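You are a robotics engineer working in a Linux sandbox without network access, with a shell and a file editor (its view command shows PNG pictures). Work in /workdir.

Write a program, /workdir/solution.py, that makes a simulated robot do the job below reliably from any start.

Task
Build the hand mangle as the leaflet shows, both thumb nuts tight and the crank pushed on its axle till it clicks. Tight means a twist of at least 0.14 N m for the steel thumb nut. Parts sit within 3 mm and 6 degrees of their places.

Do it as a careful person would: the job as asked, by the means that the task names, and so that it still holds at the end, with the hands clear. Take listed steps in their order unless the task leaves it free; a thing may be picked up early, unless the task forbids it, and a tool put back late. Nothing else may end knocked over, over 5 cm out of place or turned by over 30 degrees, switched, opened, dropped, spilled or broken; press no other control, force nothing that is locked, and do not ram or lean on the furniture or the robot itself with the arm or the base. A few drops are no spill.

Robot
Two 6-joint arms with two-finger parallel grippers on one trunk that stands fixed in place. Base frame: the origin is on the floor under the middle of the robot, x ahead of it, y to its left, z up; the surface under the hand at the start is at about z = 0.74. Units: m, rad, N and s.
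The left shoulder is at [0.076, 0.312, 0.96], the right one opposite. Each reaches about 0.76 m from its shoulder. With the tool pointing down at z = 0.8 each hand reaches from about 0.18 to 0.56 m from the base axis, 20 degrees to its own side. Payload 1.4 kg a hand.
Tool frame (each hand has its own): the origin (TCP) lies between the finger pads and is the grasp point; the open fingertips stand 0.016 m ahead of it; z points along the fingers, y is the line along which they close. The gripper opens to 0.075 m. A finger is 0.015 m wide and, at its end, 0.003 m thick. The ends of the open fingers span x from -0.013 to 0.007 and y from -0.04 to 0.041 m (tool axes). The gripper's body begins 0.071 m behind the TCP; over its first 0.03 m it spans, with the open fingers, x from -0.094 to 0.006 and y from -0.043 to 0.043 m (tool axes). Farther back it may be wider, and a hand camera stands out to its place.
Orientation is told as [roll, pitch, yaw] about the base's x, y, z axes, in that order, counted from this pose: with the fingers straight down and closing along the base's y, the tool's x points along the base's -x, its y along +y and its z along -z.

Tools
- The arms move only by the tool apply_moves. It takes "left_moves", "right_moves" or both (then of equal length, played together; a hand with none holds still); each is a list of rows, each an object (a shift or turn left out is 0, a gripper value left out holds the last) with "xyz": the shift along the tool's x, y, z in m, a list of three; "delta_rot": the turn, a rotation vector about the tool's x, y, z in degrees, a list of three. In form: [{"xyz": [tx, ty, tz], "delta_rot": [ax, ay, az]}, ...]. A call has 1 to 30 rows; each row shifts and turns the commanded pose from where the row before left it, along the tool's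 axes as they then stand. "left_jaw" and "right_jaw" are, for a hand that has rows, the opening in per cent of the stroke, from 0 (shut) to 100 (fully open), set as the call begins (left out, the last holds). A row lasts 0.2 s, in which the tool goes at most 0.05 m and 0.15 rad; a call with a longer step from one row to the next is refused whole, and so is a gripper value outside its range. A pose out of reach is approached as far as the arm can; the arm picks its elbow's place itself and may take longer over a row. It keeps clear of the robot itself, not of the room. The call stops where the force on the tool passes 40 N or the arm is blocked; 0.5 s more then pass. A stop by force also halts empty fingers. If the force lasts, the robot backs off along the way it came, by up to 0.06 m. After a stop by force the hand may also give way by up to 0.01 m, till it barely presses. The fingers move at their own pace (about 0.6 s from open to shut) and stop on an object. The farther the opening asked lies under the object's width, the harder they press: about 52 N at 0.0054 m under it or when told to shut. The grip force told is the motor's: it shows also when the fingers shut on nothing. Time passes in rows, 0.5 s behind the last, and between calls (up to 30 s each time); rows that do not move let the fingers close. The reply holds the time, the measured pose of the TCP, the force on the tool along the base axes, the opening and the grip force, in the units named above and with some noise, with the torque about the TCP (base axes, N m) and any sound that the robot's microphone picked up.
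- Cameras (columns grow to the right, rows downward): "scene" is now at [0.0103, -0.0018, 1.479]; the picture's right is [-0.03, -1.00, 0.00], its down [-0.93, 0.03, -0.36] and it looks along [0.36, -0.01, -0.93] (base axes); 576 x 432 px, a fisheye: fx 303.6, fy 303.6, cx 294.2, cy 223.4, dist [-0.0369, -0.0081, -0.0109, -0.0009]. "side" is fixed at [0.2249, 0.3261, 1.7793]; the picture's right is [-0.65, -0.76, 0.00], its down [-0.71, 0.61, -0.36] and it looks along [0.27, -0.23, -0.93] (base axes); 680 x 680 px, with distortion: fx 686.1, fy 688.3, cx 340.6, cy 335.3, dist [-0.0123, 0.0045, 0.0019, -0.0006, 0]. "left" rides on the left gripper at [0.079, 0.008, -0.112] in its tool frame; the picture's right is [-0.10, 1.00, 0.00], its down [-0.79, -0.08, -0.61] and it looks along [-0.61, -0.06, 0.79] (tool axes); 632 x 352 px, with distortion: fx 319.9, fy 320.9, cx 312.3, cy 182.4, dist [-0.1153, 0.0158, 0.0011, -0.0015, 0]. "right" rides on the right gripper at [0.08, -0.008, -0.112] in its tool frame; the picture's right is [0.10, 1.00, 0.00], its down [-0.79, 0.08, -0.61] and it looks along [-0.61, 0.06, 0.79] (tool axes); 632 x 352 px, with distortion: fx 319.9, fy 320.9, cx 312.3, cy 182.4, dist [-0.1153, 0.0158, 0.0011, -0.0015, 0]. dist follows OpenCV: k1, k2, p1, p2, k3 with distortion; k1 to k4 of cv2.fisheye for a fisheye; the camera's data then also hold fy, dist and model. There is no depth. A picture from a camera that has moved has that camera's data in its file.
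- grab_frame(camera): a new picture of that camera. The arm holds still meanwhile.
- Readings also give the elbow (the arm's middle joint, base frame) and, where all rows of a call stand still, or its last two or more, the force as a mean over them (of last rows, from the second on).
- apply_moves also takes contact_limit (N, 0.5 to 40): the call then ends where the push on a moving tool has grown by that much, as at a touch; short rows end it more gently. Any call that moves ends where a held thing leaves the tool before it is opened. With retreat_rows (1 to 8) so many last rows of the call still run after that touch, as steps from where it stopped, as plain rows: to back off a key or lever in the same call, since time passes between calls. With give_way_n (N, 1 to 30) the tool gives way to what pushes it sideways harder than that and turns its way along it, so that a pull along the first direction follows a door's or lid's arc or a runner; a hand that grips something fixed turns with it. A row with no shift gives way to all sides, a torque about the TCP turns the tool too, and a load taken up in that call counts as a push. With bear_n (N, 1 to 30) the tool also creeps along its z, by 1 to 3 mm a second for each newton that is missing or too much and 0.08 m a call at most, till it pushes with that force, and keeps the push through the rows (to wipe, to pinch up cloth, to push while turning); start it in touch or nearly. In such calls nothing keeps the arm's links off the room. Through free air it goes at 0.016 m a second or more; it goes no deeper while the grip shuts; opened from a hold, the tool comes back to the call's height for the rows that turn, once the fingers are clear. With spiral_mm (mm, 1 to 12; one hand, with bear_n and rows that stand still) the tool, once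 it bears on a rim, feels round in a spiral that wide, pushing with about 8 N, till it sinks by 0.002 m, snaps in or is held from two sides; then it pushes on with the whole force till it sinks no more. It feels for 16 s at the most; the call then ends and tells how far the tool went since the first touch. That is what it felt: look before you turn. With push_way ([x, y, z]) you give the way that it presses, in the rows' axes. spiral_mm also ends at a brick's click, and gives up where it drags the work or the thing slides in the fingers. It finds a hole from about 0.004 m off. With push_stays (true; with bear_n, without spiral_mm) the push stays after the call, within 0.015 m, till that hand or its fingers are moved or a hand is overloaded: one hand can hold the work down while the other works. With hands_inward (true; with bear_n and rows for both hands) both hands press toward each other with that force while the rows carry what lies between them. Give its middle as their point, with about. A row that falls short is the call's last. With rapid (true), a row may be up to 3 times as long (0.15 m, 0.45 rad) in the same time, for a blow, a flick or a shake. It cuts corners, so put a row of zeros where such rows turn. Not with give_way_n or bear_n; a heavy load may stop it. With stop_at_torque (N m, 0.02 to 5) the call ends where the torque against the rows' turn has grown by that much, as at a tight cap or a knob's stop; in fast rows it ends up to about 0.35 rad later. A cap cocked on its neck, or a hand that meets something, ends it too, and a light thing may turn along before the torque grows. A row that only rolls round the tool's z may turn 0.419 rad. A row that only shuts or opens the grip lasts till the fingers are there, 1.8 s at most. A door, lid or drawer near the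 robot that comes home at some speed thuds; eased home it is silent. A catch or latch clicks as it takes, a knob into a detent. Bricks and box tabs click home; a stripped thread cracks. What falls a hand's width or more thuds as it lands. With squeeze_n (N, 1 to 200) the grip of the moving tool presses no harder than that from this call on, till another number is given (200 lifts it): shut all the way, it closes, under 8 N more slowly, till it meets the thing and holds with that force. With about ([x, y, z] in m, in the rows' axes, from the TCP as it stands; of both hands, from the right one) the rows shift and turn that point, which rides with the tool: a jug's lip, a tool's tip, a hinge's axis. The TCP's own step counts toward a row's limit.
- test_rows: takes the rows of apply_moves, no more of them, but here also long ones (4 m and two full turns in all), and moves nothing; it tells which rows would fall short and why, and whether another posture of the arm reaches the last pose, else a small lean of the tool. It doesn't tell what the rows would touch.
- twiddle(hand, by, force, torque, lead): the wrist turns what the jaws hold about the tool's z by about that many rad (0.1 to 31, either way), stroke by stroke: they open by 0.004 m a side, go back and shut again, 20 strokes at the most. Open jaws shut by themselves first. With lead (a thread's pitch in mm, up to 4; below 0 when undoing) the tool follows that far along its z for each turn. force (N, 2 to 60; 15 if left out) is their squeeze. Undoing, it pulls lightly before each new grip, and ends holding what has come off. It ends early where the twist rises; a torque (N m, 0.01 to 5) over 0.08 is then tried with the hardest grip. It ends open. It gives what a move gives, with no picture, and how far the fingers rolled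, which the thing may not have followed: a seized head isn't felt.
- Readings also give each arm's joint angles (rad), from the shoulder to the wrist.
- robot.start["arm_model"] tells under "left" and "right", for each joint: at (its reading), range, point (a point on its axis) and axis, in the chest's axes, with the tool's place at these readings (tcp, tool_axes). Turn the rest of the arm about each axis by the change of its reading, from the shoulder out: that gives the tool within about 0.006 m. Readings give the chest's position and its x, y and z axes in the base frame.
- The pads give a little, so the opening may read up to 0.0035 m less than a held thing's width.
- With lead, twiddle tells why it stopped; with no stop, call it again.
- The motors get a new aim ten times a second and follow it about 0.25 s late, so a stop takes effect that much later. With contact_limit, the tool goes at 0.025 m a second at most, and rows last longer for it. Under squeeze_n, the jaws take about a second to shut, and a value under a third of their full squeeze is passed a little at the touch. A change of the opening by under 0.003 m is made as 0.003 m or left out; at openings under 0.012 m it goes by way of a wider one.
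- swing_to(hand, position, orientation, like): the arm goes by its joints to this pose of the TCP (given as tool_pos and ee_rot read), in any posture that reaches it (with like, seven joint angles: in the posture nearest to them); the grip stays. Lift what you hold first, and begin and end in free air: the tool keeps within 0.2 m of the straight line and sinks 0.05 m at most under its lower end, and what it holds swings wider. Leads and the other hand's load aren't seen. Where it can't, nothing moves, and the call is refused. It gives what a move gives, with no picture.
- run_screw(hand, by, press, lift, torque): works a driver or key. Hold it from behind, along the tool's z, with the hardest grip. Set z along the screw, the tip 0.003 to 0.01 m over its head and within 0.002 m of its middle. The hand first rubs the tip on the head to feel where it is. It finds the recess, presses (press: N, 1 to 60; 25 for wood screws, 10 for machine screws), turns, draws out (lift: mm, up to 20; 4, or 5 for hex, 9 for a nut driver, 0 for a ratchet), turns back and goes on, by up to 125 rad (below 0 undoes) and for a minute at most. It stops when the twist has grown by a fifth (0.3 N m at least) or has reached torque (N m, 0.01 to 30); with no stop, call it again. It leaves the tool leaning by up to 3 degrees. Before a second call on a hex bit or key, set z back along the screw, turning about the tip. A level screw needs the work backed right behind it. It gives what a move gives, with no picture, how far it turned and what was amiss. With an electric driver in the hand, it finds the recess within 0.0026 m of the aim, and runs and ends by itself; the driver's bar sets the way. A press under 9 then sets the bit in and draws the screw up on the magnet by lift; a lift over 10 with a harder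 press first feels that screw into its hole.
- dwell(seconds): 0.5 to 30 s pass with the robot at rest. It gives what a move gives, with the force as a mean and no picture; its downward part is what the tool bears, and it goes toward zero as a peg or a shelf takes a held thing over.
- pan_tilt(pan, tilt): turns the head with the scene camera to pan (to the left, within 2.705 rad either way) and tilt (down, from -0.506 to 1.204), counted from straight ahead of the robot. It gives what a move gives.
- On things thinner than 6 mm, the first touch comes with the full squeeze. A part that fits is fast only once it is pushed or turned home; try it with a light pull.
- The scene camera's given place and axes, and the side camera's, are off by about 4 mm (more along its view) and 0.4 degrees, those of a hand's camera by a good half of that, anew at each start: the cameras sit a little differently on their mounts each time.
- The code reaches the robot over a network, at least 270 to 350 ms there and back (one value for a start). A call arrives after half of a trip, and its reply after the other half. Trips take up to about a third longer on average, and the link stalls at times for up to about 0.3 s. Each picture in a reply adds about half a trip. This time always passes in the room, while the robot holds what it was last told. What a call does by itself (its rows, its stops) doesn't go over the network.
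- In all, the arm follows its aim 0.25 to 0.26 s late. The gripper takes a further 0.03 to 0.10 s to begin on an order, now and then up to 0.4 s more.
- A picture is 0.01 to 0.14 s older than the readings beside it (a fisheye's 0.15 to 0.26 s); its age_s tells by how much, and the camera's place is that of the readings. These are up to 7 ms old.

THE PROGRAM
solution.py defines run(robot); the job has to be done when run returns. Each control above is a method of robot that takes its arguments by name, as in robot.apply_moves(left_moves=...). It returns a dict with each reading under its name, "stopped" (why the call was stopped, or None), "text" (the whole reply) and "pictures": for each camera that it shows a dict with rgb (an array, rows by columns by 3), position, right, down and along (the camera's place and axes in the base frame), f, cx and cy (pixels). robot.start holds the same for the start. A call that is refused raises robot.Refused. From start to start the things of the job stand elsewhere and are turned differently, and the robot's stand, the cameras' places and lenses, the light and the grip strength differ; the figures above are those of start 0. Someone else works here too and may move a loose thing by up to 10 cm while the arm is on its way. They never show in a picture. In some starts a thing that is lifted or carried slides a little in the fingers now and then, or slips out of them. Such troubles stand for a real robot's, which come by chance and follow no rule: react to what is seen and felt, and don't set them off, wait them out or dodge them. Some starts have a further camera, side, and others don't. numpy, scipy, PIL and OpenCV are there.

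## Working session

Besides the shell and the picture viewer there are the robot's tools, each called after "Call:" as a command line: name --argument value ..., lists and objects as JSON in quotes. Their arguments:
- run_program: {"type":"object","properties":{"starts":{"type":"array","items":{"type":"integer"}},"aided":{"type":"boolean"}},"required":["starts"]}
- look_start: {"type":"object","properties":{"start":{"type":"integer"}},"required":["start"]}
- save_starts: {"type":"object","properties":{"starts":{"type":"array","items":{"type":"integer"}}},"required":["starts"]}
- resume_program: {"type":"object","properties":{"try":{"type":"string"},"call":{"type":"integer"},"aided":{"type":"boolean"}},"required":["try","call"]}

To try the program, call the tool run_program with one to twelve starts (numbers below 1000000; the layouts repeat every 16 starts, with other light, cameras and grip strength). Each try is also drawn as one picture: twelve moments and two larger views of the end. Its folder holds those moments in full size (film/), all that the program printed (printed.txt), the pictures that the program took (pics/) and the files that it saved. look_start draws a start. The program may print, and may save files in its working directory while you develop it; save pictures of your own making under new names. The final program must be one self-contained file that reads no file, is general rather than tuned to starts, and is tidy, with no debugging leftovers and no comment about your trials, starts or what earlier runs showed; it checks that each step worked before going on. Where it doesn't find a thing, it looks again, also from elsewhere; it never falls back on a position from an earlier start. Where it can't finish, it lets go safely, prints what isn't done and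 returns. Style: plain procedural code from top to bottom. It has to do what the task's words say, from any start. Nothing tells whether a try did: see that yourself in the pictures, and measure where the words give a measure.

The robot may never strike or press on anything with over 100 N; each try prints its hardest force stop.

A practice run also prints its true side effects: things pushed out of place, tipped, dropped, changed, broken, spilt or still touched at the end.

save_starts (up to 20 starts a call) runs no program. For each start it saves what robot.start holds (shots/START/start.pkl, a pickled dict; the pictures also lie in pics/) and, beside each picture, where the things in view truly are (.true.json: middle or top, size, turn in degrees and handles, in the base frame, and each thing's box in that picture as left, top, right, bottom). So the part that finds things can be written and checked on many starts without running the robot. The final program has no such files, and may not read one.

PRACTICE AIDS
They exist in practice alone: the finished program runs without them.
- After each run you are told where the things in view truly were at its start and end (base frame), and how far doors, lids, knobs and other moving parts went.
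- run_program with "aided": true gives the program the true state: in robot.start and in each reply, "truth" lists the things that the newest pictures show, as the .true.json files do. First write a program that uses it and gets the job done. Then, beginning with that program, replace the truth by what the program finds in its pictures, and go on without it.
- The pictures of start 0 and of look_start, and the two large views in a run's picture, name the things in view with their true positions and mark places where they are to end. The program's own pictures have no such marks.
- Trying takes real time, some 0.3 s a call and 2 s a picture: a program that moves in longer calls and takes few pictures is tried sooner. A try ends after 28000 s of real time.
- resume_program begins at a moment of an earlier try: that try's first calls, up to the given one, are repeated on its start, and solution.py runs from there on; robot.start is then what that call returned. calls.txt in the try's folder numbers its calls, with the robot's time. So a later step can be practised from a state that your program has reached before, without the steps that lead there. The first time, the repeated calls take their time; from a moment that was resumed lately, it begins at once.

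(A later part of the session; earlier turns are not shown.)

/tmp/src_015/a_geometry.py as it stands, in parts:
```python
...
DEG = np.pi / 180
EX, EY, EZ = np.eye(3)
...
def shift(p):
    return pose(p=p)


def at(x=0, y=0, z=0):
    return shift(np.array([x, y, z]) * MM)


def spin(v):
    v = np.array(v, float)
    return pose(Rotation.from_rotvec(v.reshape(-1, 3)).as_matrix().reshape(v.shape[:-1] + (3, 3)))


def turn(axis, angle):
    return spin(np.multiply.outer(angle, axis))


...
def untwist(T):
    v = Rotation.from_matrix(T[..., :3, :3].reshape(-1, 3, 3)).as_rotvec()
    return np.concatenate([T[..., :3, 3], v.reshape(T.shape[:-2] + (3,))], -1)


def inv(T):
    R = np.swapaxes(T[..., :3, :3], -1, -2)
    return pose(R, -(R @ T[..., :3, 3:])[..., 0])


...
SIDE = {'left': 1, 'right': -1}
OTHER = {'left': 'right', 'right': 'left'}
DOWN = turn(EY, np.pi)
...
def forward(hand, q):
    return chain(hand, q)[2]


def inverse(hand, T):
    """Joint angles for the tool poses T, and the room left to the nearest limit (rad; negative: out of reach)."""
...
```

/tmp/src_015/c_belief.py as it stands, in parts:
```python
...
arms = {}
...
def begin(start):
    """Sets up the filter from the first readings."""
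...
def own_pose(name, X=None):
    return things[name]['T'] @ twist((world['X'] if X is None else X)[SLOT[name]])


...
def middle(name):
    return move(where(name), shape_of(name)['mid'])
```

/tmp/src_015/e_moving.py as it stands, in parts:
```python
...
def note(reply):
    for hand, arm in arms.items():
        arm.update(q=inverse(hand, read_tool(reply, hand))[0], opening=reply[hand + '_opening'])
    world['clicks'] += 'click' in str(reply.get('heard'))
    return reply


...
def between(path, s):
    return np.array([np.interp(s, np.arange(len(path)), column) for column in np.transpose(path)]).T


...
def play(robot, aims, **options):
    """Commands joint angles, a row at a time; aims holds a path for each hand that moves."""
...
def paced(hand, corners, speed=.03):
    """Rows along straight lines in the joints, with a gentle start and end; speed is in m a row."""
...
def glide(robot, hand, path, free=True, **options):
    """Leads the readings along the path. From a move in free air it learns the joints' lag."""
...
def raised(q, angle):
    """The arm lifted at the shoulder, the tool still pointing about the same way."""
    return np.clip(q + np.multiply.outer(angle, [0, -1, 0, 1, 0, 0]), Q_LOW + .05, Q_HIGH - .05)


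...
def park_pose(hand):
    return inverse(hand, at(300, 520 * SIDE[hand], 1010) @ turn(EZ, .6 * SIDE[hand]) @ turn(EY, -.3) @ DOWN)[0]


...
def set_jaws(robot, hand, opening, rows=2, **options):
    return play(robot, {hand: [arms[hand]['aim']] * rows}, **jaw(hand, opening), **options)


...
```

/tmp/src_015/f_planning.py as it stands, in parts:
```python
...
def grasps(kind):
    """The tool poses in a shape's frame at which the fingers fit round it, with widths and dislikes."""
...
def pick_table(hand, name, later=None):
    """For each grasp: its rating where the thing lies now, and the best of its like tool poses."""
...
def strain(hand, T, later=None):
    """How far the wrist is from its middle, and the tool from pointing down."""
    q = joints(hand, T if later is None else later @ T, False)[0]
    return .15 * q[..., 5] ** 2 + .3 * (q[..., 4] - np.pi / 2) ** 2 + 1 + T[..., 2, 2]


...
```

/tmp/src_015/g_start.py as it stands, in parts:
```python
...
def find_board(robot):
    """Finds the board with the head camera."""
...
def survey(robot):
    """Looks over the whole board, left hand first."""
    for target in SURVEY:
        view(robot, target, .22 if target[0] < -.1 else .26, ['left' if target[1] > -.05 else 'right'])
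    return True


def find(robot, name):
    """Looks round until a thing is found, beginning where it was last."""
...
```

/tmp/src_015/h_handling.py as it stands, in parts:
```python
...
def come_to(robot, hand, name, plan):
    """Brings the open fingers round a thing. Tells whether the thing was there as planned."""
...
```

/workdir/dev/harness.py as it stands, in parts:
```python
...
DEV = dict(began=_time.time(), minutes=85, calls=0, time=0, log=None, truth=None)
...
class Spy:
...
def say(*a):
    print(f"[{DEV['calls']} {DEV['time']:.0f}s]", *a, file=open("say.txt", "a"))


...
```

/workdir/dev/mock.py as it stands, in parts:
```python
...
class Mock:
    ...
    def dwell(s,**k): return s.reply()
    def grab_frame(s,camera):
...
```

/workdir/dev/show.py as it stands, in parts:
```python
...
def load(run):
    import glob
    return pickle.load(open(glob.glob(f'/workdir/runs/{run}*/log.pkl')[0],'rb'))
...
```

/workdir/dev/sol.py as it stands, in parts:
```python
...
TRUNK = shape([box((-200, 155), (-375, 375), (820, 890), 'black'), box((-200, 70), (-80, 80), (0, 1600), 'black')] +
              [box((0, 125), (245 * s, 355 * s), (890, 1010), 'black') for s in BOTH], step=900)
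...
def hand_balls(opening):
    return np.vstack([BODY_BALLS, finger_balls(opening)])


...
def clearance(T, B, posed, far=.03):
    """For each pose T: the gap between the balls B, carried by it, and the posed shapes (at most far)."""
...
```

```bash
cd /workdir; grep -l test_rows runs/*/solution.py | head; grep -h -i -B1 -A3 "short" runs/00[2-6]*/printed.txt | head -30 | cut -c1-400; grep -h "blocked" runs/015_start10/say.txt | cut -c1-300; cat mk; cat dev/mock.py | head -150
```

```text
runs/003_start0/solution.py
jaw100 t 31.4 44.3 [0.5501, 0.2954, 0.9314] [-0.005, -0.708, -0.002] [0.009 0.396 1.658 0.377 1.571 0.005] [0.0, -0.1, 1.2] [0.01, 0.0, -0.04] 0.0749 None []
left hand would fall short: row 1 (row 1: the arm is stretched; short by 0.038 m and 0.0 rad; no clear posture reaches the last pose from here; it does with the tool turned by [0.0, -0.524, 0.0] rad about the base axes)
[1032 2401s] STOPPED apply_moves stopped in row 3 (left hand): the arm was blocked (arm near the robot's body); the commanded pose is now the measured one
[1032 2401s] Stopped in come_to stopped in row 3 (left hand): the arm was blocked (arm near the robot's body); the commanded pose is now the measured one
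[1271 3016s] STOPPED apply_moves stopped in row 5 (right hand): the arm was blocked; the commanded pose is now the measured one
[1271 3016s] Stopped in play_together stopped in row 5 (right hand): the arm was blocked; the commanded pose is now the measured one
#!/bin/bash
# ./mk [dev files...]: solution.py = src/*.py (+ dev files); dev/sol.py = src only, for offline tests
cd /workdir
cat src/*.py > dev/sol.py
cat src/*.py "$@" > solution.py
python3 -m py_compile solution.py && wc -l solution.py
"""a stand-in robot whose world is the belief itself: arms follow with the usual lag, pictures are drawn from the shapes"""
import pickle,numpy as np,cv2,sys
from scipy.spatial.transform import Rotation
PAINT=dict(brown=(120,95,70),wood=(190,160,105),red=(190,60,45),brass=(150,105,30),black=(35,35,35),steel=(150,155,150),grey=(125,130,125),cream=(235,235,205),blue=(50,85,150),green=(45,85,55),white=(230,230,230))
class Mock:
    class Refused(Exception): pass
    def __init__(s,S,start):
        s.S=S;s.start=pickle.load(open(f'/workdir/shots/{start}/start.pkl','rb'));s.T={h:S.read_tool(s.start,h) for h in S.SIDE}
        s.q={h:S.inverse(h,s.T[h])[0] for h in S.SIDE};s.o={h:.075 for h in S.SIDE};s.t=0;s.width=0;s.heard=None;s.pics=0
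    def reply(s):
        S=s.S;r=dict(stopped=None,time=s.t,text='',heard=s.heard);s.heard=None
        for h in s.T:
            T=S.forward(h,s.q[h]);r[h+'_tool_pos']=T[:3,3];r[h+'_ee_rot']=Rotation.from_matrix((T@S.DOWN)[:3,:3]).as_euler('xyz');r[h+'_opening']=s.o[h]
            r[h+'_contact_force']=r[h+'_torque']=[0,0,0]
        return r
    def follow(s,h):
        S=s.S;a=S.inverse(h,s.T[h])[0];a=a-S.burden(h,a)
        s.q[h]=np.clip(s.q[h],a+S.SAG-S.DRAG,a+S.SAG+S.DRAG)
    def apply_moves(s,**k):
        S=s.S
        for h in S.SIDE:
            assert len(k.get(h+'_moves',[]))<=30
            for row in k.get(h+'_moves',[]):
                x=np.r_[row['xyz'],np.radians(row['delta_rot'])];assert np.linalg.norm(x[:3])<=.05 and np.linalg.norm(x[3:])<=.15,x
                s.T[h]=s.T[h]@S.twist(x);s.follow(h)
            if h+'_jaw' in k: s.o[h]=max(k[h+'_jaw']*.00075,s.width*('squeeze_n' in k))
        s.t+=.9+.2*max(len(k.get(h+'_moves',[])) for h in S.SIDE);return s.reply()
    def swing_to(s,hand,position,orientation,like):
        s.T[hand]=s.S.pose(Rotation.from_euler('xyz',orientation).as_matrix(),position)@s.S.DOWN;s.follow(hand);s.t+=1.5;return s.reply()
    def twiddle(s,hand,**k):
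        s.t+=40;s.o[hand]=.032;return dict(s.reply(),stopped='twist')
    def pan_tilt(s,**k): return s.reply()
    def dwell(s,**k): return s.reply()
    def grab_frame(s,camera):
        S=s.S;s.t+=.5;s.pics+=1
        if camera=='scene': return s.start
        pic=S.imagined(camera,S.tool(camera));pic['opening']=s.o[camera];pic['view']=pic['view']@S.twist(S.world['X'][S.SLOT[camera,'eye']])
        a=np.full((704,1264,3),PAINT['wood'],np.uint8);faces=[]
        for name,(body,M) in S.bodies(pic).items():
            for n,c in enumerate(body['pieces']):
                F=S.move(M,c['faces'].reshape(-1,3)).reshape(-1,3,3)
                if F[...,2].min()<.01 and not(name=='board' and n==0): continue
                N=S.unit(np.cross(F[:,1]-F[:,0],F[:,2]-F[:,0]));N*=np.sign(((F[:,0]-S.move(M,c['mid']))*N).sum(1))[:,None]
                for f,nn in zip(F,N):
                    if nn@f[0]<0: faces.append((9 if name=='board' and n==0 else 8 if name=='base' and n==0 else np.linalg.norm(S.move(M,c['mid']))*.5+.5*np.linalg.norm(f.mean(0)),f,np.array(PAINT[c['colour']])*(.75+.25*nn@pic['up']+.1*nn[0])))
        for d,f,col in sorted(faces,key=lambda x:-x[0]):
            parts=[f]
            for _ in range(4 if d>=8 else 0): parts=[np.array(t) for p in parts for m in [(p+np.roll(p,1,0))/2] for t in ([p[0],m[0],m[1]],[p[1],m[1],m[2]],[p[2],m[2],m[0]],m)]
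            for p in parts:
                if p[:,2].min()>.01 and np.abs(p[:,:2]/p[:,2:]).max()<2.5: cv2.fillConvexPoly(a,np.int32((S.project(pic,p)*2+.5)*16),col.tolist(),cv2.LINE_8,4)
        R=S.forward(camera,s.q[camera])@S.arms[camera]['eye']
        return dict(pictures={camera:dict(s.start['pictures'][camera],rgb=cv2.resize(a,(632,352),interpolation=cv2.INTER_AREA),position=R[:3,3],right=R[:3,0],down=R[:3,1],along=R[:3,2])})
def lay_out(S,start):
    """the belief as after a perfect survey"""
    import logs
    L,o=logs.layout(start);S.world['stand']=S.inv(S.shift(o));S.forget('stand',S.spread(.5,1));S.put('base',S.at(),S.spread(.01,.01))
    for n,T in S.JIG_PLACES.items(): S.put(n,T,S.spread(1,5)*S.ON_FLAT)
    for kind,p,yaw,tilt in L:
        n=[n for n in S.KINDS if S.KINDS[n]==kind and n not in S.things]
        if not n: continue
        R=S.turn(S.EZ,np.radians(yaw+90*('bearing' in kind or kind in('pan','apron'))))@S.turn(S.EY,np.radians(tilt))
        S.put(n[0],S.shift(p)@R@S.shift(-S.SHAPES[kind]['mid']),S.spread(1,5)*S.ON_FLAT)
```

```bash
cd /workdir; cat > dev/x_probe.py <<'E'


def run(robot):
    try:
        probe(Spy(robot))
    except Exception:
        say(traceback.format_exc())


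def probe(robot):
    begin(robot.start)
    rng = np.random.default_rng(int(abs(robot.start['left_tool_pos'][0] * 1e4 + robot.start['right_tool_pos'][1] * 1e5)))
    play(robot, {hand: between([arm['q'], raised(arm['q'], .1), park_pose(hand)], np.r_[.5, np.linspace(1, 2, 14), 2, 2])
                 for hand, arm in arms.items()})
    out = []

    def ask(hand, poses):
        T, rows = forward(hand, arms[hand]['aim']), []
        for goal in poses:
            x = untwist(inv(T) @ goal)
            rows.append(dict(xyz=x[:3].tolist(), delta_rot=(x[3:] / DEG).tolist()))
            T = goal
        try:
            text = robot.robot.test_rows(**{hand + '_moves': rows})['text']
        except robot.Refused as e:
            text = 'REFUSED ' + str(e)
        DEV['calls'] += 1
        out.append(dict(hand=hand, poses=np.array(poses), text=text, q={h: a['aim'].copy() for h, a in arms.items()}, o={h: a['opening'] for h, a in arms.items()}))

    def sample(hand, low, high):
        while True:
            p = rng.uniform(low, high) * [1, SIDE[hand], 1]
            lean = rng.normal(size=2) * .5
            T = at(*p) @ spin(np.r_[lean, 0]) @ turn(EZ, rng.uniform(-np.pi, np.pi)) @ DOWN
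            if inverse(hand, T)[1] > .08:
                return T

    def rounds(hand, low, high, back, seconds):
        began = _time.time()
        while _time.time() - began < seconds:
            poses = []
            while len(poses) < 6:
                T = sample(hand, low, high)
                S = shift(back * [1, SIDE[hand], 1]) @ T
                if inverse(hand, S)[1] > .05:
                    poses += [S, T]
            ask(hand, poses + [poses[-2]])

    for hand in SIDE:
        rounds(hand, [150, -220, 755], [380, 450, 900], np.array([.13, 0, .05]), 50)
    find_board(robot)
    for hand in SIDE:
        for k in range(2):
            T = sample(OTHER[hand], [380, 60, 985], [440, 130, 1010])
            q = inverse(OTHER[hand], T)[0]
            glide(robot, OTHER[hand], paced(OTHER[hand], [arms[OTHER[hand]]['q'], raised(q, .15), q]))
            rounds(hand, [250, -120, 850], [480, 120, 1050], np.array([0, .16, 0]), 25)
            glide(robot, OTHER[hand], paced(OTHER[hand], [q, raised(q, .15), park_pose(OTHER[hand])]))
    pickle.dump(out, open('probe.pkl', 'wb'))
    say('probed', len(out))
    survey(robot)
    for name in ('buffer_1', 'buffer_2'):
        find(robot, name)
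    name = max(('buffer_1', 'buffer_2'), key=lambda n: -abs(middle(n)[0] + .15) if n in things else -9)
    G, width, dislike = grasps('buffer')
    hand = 'left' if middle(name)[1] > 0 else 'right'
    score, take = pick_table(hand, name)
    j = (score - dislike - .2 * strain(hand, take)).argmax()
    if come_to(robot, hand, name, dict(take=inv(own_pose(name)) @ take[j], width=width[j])):
        for k in (dict(squeeze_n=3), dict(squeeze_n=5), dict(squeeze_n=7), dict(squeeze_n=9)):
            r = set_jaws(robot, hand, 0, 8, **k)
            r2 = note(robot.dwell(seconds=1.5))
            say(k, r[hand + '_opening'], r[hand + '_gripper_force'], r2[hand + '_opening'], r2[hand + '_gripper_force'], r['time'])
            robot.grab_frame(camera=hand)
            set_jaws(robot, hand, .03, 3)
        for o in (.019, .018, .017):
            r = set_jaws(robot, hand, o, 4, squeeze_n=200)
            say(o, r[hand + '_opening'], r[hand + '_gripper_force'])
            set_jaws(robot, hand, .03, 3)
E
./mk dev/harness.py dev/x_probe.py
```

```text
2656 solution.py
```

Call:
run_program --starts '[0,1,7,13]'

```text
start 0: the program ran to its end; ended at 315 s after 505 calls; force stops 0; side effects: mangle board is still touched; picture: runs/016_start0/film.png
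truly, at the start (base frame, m): drip pan middle [0.595, -0.265, 0.76], turned 0.0 degrees; side frame middle [0.65, 0.265, 0.798], turned 0.0 degrees; lower bearing middle [0.524, 0.233, 0.76], turned 48.0 degrees; upper bearing middle [0.369, 0.231, 0.765], turned -175.0 degrees; rubber buffer middle [0.493, 0.109, 0.759], turned -171.0 degrees; side frame middle [0.575, 0.265, 0.798], turned 0.0 degrees; lower bearing middle [0.348, 0.11, 0.76], turned -114.0 degrees; upper bearing middle [0.441, 0.283, 0.765], turned 85.0 degrees; rubber buffer middle [0.464, -0.029, 0.759], turned 147.0 degrees; lower roller middle [0.53, 0.411, 0.768], turned -90.0 degrees; upper roller middle [0.519, 0.347, 0.768], turned -90.0 degrees; pressure bar middle [0.405, 0.06, 0.766], turned -90.0 degrees; feed apron middle [0.595, -0.185, 0.779], turned 0.0 degrees; steel thumb nut middle [0.384, -0.148, 0.759], turned 179.0 degrees; steel thumb nut middle [0.464, -0.326, 0.751], turned -114.0 degrees; mangle crank middle [0.458, -0.17, 0.763], turned -90.0 degrees
truly, at the end (base frame, m): drip pan middle [0.595, -0.265, 0.76], turned 0.0 degrees; side frame middle [0.65, 0.265, 0.798], turned 0.0 degrees; lower bearing middle [0.524, 0.233, 0.76], turned 48.0 degrees; upper bearing middle [0.369, 0.231, 0.765], turned -175.0 degrees; rubber buffer middle [0.493, 0.109, 0.759], turned -171.0 degrees; side frame middle [0.575, 0.265, 0.798], turned 0.0 degrees; lower bearing middle [0.348, 0.11, 0.76], turned -114.0 degrees; upper bearing middle [0.441, 0.283, 0.765], turned 85.0 degrees; rubber buffer middle [0.467, -0.03, 0.759], turned 144.0 degrees; lower roller middle [0.53, 0.411, 0.768], turned -90.0 degrees; upper roller middle [0.519, 0.347, 0.768], turned -90.0 degrees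; pressure bar middle [0.405, 0.06, 0.766], turned -90.0 degrees; feed apron middle [0.595, -0.185, 0.779], turned 0.0 degrees; steel thumb nut middle [0.384, -0.148, 0.759], turned 179.0 degrees; steel thumb nut middle [0.464, -0.326, 0.751], turned -114.0 degrees; mangle crank middle [0.458, -0.17, 0.763], turned -90.0 degrees

start 1: the program ran to its end; ended at 290 s after 511 calls; force stops 0; side effects: mangle buffer0 is still touched; picture: runs/016_start1/film.png
truly, at the start (base frame, m): drip pan middle [0.595, -0.365, 0.76], turned 0.0 degrees; side frame middle [0.65, 0.165, 0.798], turned 0.0 degrees; lower bearing middle [0.333, 0.089, 0.756], turned 104.0 degrees; upper bearing middle [0.524, 0.193, 0.765], turned 47.0 degrees; rubber buffer middle [0.428, -0.345, 0.759], turned 119.0 degrees; side frame middle [0.575, 0.165, 0.798], turned 0.0 degrees; lower bearing middle [0.484, 0.047, 0.76], turned -165.0 degrees; upper bearing middle [0.347, -0.155, 0.765], turned -168.0 degrees; rubber buffer middle [0.654, -0.435, 0.748], turned 138.0 degrees; lower roller middle [0.53, 0.311, 0.768], turned -90.0 degrees; upper roller middle [0.519, 0.247, 0.768], turned -90.0 degrees; pressure bar middle [0.405, -0.04, 0.766], turned -90.0 degrees; feed apron middle [0.592, -0.233, 0.779], turned 163.0 degrees; steel thumb nut middle [0.466, -0.399, 0.759], turned -27.0 degrees; steel thumb nut middle [0.428, -0.19, 0.759], turned -26.0 degrees; mangle crank middle [0.458, -0.27, 0.763], turned -90.0 degrees
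truly, at the end (base frame, m): drip pan middle [0.595, -0.365, 0.76], turned 0.0 degrees; side frame middle [0.65, 0.165, 0.798], turned 0.0 degrees; lower bearing middle [0.333, 0.089, 0.756], turned 104.0 degrees; upper bearing middle [0.524, 0.193, 0.765], turned 47.0 degrees; rubber buffer middle [0.427, -0.352, 0.759], turned 117.0 degrees; side frame middle [0.575, 0.165, 0.798], turned 0.0 degrees; lower bearing middle [0.484, 0.047, 0.76], turned -165.0 degrees; upper bearing middle [0.347, -0.155, 0.765], turned -168.0 degrees; rubber buffer middle [0.654, -0.435, 0.748], turned 138.0 degrees; lower roller middle [0.53, 0.311, 0.768], turned -90.0 degrees; upper roller middle [0.519, 0.247, 0.768], turned -90.0 degrees; pressure bar middle [0.405, -0.04, 0.766], turned -90.0 degrees; feed apron middle [0.592, -0.233, 0.779], turned 163.0 degrees; steel thumb nut middle [0.466, -0.399, 0.759], turned -27.0 degrees; steel thumb nut middle [0.428, -0.19, 0.759], turned -26.0 degrees; mangle crank middle [0.458, -0.27, 0.763], turned -90.0 degrees

start 7: the program ran to its end; ended at 243 s after 449 calls; force stops 0; side effects: none; picture: runs/016_start7/film.png
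truly, at the start (base frame, m): drip pan middle [0.545, -0.315, 0.76], turned 0.0 degrees; side frame middle [0.6, 0.215, 0.798], turned 0.0 degrees; lower bearing middle [0.415, 0.108, 0.76], turned -150.0 degrees; upper bearing middle [0.413, 0.063, 0.765], turned 91.0 degrees; rubber buffer middle [0.395, -0.128, 0.759], turned -1.0 degrees; side frame middle [0.525, 0.215, 0.798], turned 0.0 degrees; lower bearing middle [0.348, 0.195, 0.76], turned 12.0 degrees; upper bearing middle [0.298, -0.038, 0.765], turned -26.0 degrees; rubber buffer middle [0.341, -0.251, 0.759], turned 14.0 degrees; lower roller middle [0.48, 0.361, 0.768], turned -90.0 degrees; upper roller middle [0.469, 0.297, 0.768], turned -90.0 degrees; pressure bar middle [0.355, 0.01, 0.766], turned -90.0 degrees; feed apron middle [0.545, -0.235, 0.779], turned 0.0 degrees; steel thumb nut middle [0.381, -0.358, 0.759], turned 159.0 degrees; steel thumb nut middle [0.48, -0.183, 0.759], turned -69.0 degrees; mangle crank middle [0.408, -0.22, 0.763], turned -90.0 degrees
truly, at the end (base frame, m): drip pan middle [0.545, -0.315, 0.76], turned 0.0 degrees; side frame middle [0.6, 0.215, 0.798], turned 0.0 degrees; lower bearing middle [0.415, 0.108, 0.76], turned -150.0 degrees; upper bearing middle [0.413, 0.063, 0.765], turned 91.0 degrees; rubber buffer middle [0.425, -0.06, 0.759], turned -1.0 degrees; side frame middle [0.525, 0.215, 0.798], turned 0.0 degrees; lower bearing middle [0.348, 0.195, 0.76], turned 12.0 degrees; upper bearing middle [0.298, -0.038, 0.765], turned -26.0 degrees; rubber buffer middle [0.341, -0.251, 0.759], turned 14.0 degrees; lower roller middle [0.48, 0.361, 0.768], turned -90.0 degrees; upper roller middle [0.469, 0.297, 0.768], turned -90.0 degrees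; pressure bar middle [0.355, 0.01, 0.766], turned -90.0 degrees; feed apron middle [0.545, -0.235, 0.779], turned 0.0 degrees; steel thumb nut middle [0.381, -0.358, 0.759], turned 159.0 degrees; steel thumb nut middle [0.48, -0.183, 0.759], turned -69.0 degrees; mangle crank middle [0.408, -0.22, 0.763], turned -90.0 degrees

start 13: the program ran to its end; ended at 305 s after 454 calls; force stops 0; side effects: mangle buffer1 is still touched; picture: runs/016_start13/film.png
truly, at the start (base frame, m): drip pan middle [0.555, -0.279, 0.76], turned -166.0 degrees; side frame middle [0.6, 0.265, 0.798], turned 0.0 degrees; lower bearing middle [0.431, 0.089, 0.76], turned -85.0 degrees; upper bearing middle [0.386, 0.293, 0.765], turned -149.0 degrees; rubber buffer middle [0.306, -0.184, 0.759], turned 18.0 degrees; side frame middle [0.525, 0.265, 0.798], turned 0.0 degrees; lower bearing middle [0.414, 0.022, 0.76], turned -118.0 degrees; upper bearing middle [0.282, 0.116, 0.759], turned 148.0 degrees; rubber buffer middle [0.448, -0.102, 0.759], turned -16.0 degrees; lower roller middle [0.48, 0.411, 0.768], turned -90.0 degrees; upper roller middle [0.469, 0.347, 0.768], turned -90.0 degrees; pressure bar middle [0.355, 0.06, 0.766], turned -90.0 degrees; feed apron middle [0.545, -0.185, 0.779], turned 0.0 degrees; steel thumb nut middle [0.414, -0.265, 0.759], turned -71.0 degrees; steel thumb nut middle [0.338, -0.133, 0.759], turned 152.0 degrees; mangle crank middle [0.408, -0.17, 0.763], turned -90.0 degrees
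truly, at the end (base frame, m): drip pan middle [0.555, -0.279, 0.76], turned -166.0 degrees; side frame middle [0.6, 0.265, 0.798], turned 0.0 degrees; lower bearing middle [0.431, 0.089, 0.76], turned -85.0 degrees; upper bearing middle [0.386, 0.293, 0.765], turned -149.0 degrees; rubber buffer middle [0.306, -0.184, 0.759], turned 18.0 degrees; side frame middle [0.525, 0.265, 0.798], turned 0.0 degrees; lower bearing middle [0.414, 0.022, 0.76], turned -118.0 degrees; upper bearing middle [0.282, 0.116, 0.759], turned 148.0 degrees; rubber buffer middle [0.449, -0.105, 0.759], turned -10.0 degrees; lower roller middle [0.48, 0.411, 0.768], turned -90.0 degrees; upper roller middle [0.469, 0.347, 0.768], turned -90.0 degrees; pressure bar middle [0.355, 0.06, 0.766], turned -90.0 degrees; feed apron middle [0.545, -0.185, 0.779], turned 0.0 degrees; steel thumb nut middle [0.414, -0.265, 0.759], turned -71.0 degrees; steel thumb nut middle [0.338, -0.133, 0.759], turned 152.0 degrees; mangle crank middle [0.408, -0.17, 0.763], turned -90.0 degrees
```

```bash
cd /workdir; for s in 0 1 7 13; do grep -v "find\|retrace" runs/016_start$s/say.txt | cut -c1-150; done; python3 - <<'E'
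import pickle,collections,re
o=pickle.load(open('runs/016_start0/probe.pkl','rb'))
for r in o[:5]+o[-70:-66]: print(r['text'][:600])
c=collections.Counter()
for s in (0,1,7,13):
    for r in pickle.load(open(f'runs/016_start{s}/probe.pkl','rb')):
        for m in re.findall(r'row \d+: ([^;)]*)',r['text']) or [r['text'][:60]]: c[re.sub(r'[-0-9.]+','#',m)]+=1
print(c)
E
```

```text
[450 194s] probed 438
[485 278s] {'squeeze_n': 3} 0.0169 3.7 0.0169 3.6 275.4
[489 286s] {'squeeze_n': 5} 0.0158 7.4 0.0158 7.3 283.6
[493 294s] {'squeeze_n': 7} 0.0158 7.7 0.0158 6.9 291.5
[497 302s] {'squeeze_n': 9} 0.0154 7.9 0.0154 8.8 299.4
[500 306s] 0.019 0.0194 0.0
[502 309s] 0.018 0.0165 4.8
[504 313s] 0.017 0.0163 5.3
[461 186s] probed 449
[494 260s] {'squeeze_n': 3} 0.0167 6.5 0.0167 7.4 258.2
[498 268s] {'squeeze_n': 5} 0.0185 3.4 0.0185 3.0 265.7
[502 275s] {'squeeze_n': 7} 0.0172 6.5 0.0172 6.0 273.1
[506 283s] {'squeeze_n': 9} 0.0169 6.4 0.0169 6.8 280.5
[509 287s] 0.019 0.0194 2.3
[511 290s] STOPPED apply_moves stopped in row 2 (right hand): the held thing left the tool; the commanded pose is now the measured one
[511 290s] Traceback (most recent call last):
  File "solution.py", line 2582, in run
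    probe(Spy(robot))
    ~~~~~^^^^^^^^^^^^
  File "solution.py", line 2654, in probe
    r = set_jaws(robot, hand, o, 4, squeeze_n=200)
  File "solution.py", line 1451, in set_jaws
    return play(robot, {hand: [arms[hand]['aim']] * rows}, **jaw(hand, opening), **options)
  File "solution.py", line 1307, in play
    raise Stopped(reply['stopped'])
<run_path>.Stopped: stopped in row 2 (right hand): the held thing left the tool; the commanded pose is now the measured one

[419 178s] probed 405
[449 242s]  come_to failed buffer_1 False
[401 190s] probed 389
[435 270s] {'squeeze_n': 3} 0.0184 2.5 0.0184 2.5 267.7
[439 278s] {'squeeze_n': 5} 0.0181 3.3 0.0181 3.6 275.5
[443 286s] {'squeeze_n': 7} 0.0165 7.2 0.0165 6.8 283.5
[447 294s] {'squeeze_n': 9} 0.0165 6.3 0.0165 5.9 291.3
[450 298s] 0.019 0.0194 0.0
[452 301s] 0.018 0.0165 6.6
[454 305s] STOPPED apply_moves stopped in row 2 (right hand): the held thing left the tool; the commanded pose is now the measured one
[454 305s] Traceback (most recent call last):
  File "solution.py", line 2582, in run
    probe(Spy(robot))
    ~~~~~^^^^^^^^^^^^
  File "solution.py", line 2654, in probe
    r = set_jaws(robot, hand, o, 4, squeeze_n=200)
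  File "solution.py", line 1451, in set_jaws
    return play(robot, {hand: [arms[hand]['aim']] * rows}, **jaw(hand, opening), **options)
  File "solution.py", line 1307, in play
    raise Stopped(reply['stopped'])
<run_path>.Stopped: stopped in row 2 (right hand): the held thing left the tool; the commanded pose is now the measured one

every row is in reach
left hand would fall short: row 2, 3, 4, 5 (row 2: the arm would meet the robot's body; short by 0.042 m and 0.0 rad; another posture of the arm reaches the last pose)
left hand would fall short: row 4, 6, 7 (row 4: the arm would meet the robot's body; short by 0.013 m and 0.0 rad; another posture of the arm reaches the last pose)
left hand would fall short: row 6 (row 6: the arm would meet the robot's body; short by 0.016 m and 0.0 rad; another posture of the arm reaches the last pose)
every row is in reach
every row is in reach
every row is in reach
every row is in reach
every row is in reach
Counter({"the arm would meet the robot's body": 584, 'the arm would meet the other arm': 462, 'every row is in reach': 450, 'joint # at its end (# is at the shoulder': 182, 'joint #, # at its end (# is at the shoulder': 3})
```

```bash
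cd /workdir/dev; cat > t_c.py <<'E'
import pickle,re,numpy as np,sol
from sol import *
np.set_printoptions(precision=2,suppress=True,linewidth=200)
D=[]
for s in (0,1,7,13):
    for r in pickle.load(open(f'../runs/016_start{s}/probe.pkl','rb')):
        m=re.search(r'\(row (\d+): ([^;]*); short by ([0-9.]+) m and ([0-9.]+)',r['text']);h=r['hand']
        first=int(m[1])-1 if m else 6
        for i,T in enumerate(r['poses'][:min(first+1,6)]):
            why='' if i<first else 'body' if 'body' in m[2] else 'arm' if 'other' in m[2] else 'joint'
            if why!='joint': D.append(dict(hand=h,T=T,q=inverse(h,T)[0],qo=r['q'][OTHER[h]],why=why,short=float(m[3]) if why else 0,row=i,prev=r['poses'][i-1] if i else forward(h,r['q'][h])))
pickle.dump(D,open('probe.pkl','wb'))
if __name__=='__main__':
    for d in D:
        d['gap']=clearance(d['T'],hand_balls(.075),[(TRUNK,at())],.15)*1e3
    bins=[-200,-20,0,10,20,30,40,50,60,80,100,149,200]
    for w in ('','body'):
        print(w or 'ok',np.histogram([d['gap'] for d in D if d['why']==w and (d['row']%2 or not w)],bins)[0])
    print(bins)
    for d in [d for d in D if d['why']=='body' and d['gap']>35 and d['row']%2][:25]: print(d['hand'][0],d['q'],(d['T'][:3,3]*1e3).round(),d['short'],round(d['gap']))
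E
python3 t_c.py
```

```text
ok [  76  223  166  199  239  263  245  318  642  642 1235 1163]
body [375 131  29   7   4   2   0   0   0   0   0   0]
[-200, -20, 0, 10, 20, 30, 40, 50, 60, 80, 100, 149, 200]
l [-1.65  0.51  2.26  1.06  0.76 -0.24] [162. 445. 859.] 0.052 39
```

```bash
cd /workdir && wc -l src/*.py dev/*.py
```

```text
   152 src/a_geometry.py
   172 src/b_shapes.py
   162 src/c_belief.py
   359 src/d_seeing.py
   333 src/d_spotting.py
   370 src/e_moving.py
   248 src/f_planning.py
    62 src/g_start.py
   181 src/h_handling.py
    74 src/i_pressing.py
    50 src/i_screwing.py
   240 src/j_building.py
    29 src/k_run.py
    32 dev/arm1.py
     6 dev/arm2.py
    16 dev/arm3.py
    16 dev/arm4.py
    21 dev/ba0.py
    80 dev/ba1.py
    21 dev/draw.py
    37 dev/e1.py
    25 dev/e2.py
    58 dev/e3.py
    26 dev/e4.py
    55 dev/exp_lib.py
    22 dev/fake.py
     4 dev/fixed.py
    19 dev/geo.py
   145 dev/harness.py
    38 dev/kin.py
    38 dev/logs.py
     9 dev/mkresume.py
    62 dev/mock.py
    12 dev/ov.py
    18 dev/parts.py
    69 dev/pparts.py
    14 dev/show.py
  2432 dev/sol.py
     7 dev/sub.py
    13 dev/t1.py
    21 dev/t2.py
    15 dev/t_a.py
    13 dev/t_b.py
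    20 dev/t_c.py
    27 dev/t_cov.py
    28 dev/t_d.py
    16 dev/t_e.py
    36 dev/t_ekf.py
    29 dev/t_eye.py
    20 dev/t_f.py
    10 dev/t_g.py
    21 dev/t_h.py
    15 dev/t_i.py
    48 dev/t_j.py
    17 dev/t_k.py
    14 dev/t_l.py
    10 dev/t_m.py
    17 dev/t_mock.py
    11 dev/t_n.py
    15 dev/t_o.py
     9 dev/t_p.py
    12 dev/t_q.py
    10 dev/t_r.py
    11 dev/t_s.py
    23 dev/t_t.py
    14 dev/t_told.py
    13 dev/t_u.py
    19 dev/t_v.py
    14 dev/t_w.py
    14 dev/t_z.py
    12 dev/tools_truth.py
    15 dev/tri.py
   168 dev/v_core.py
    43 dev/x_first.py
    79 dev/x_probe.py
    55 dev/x_second.py
    20 dev/x_survey.py
  6661 total
```

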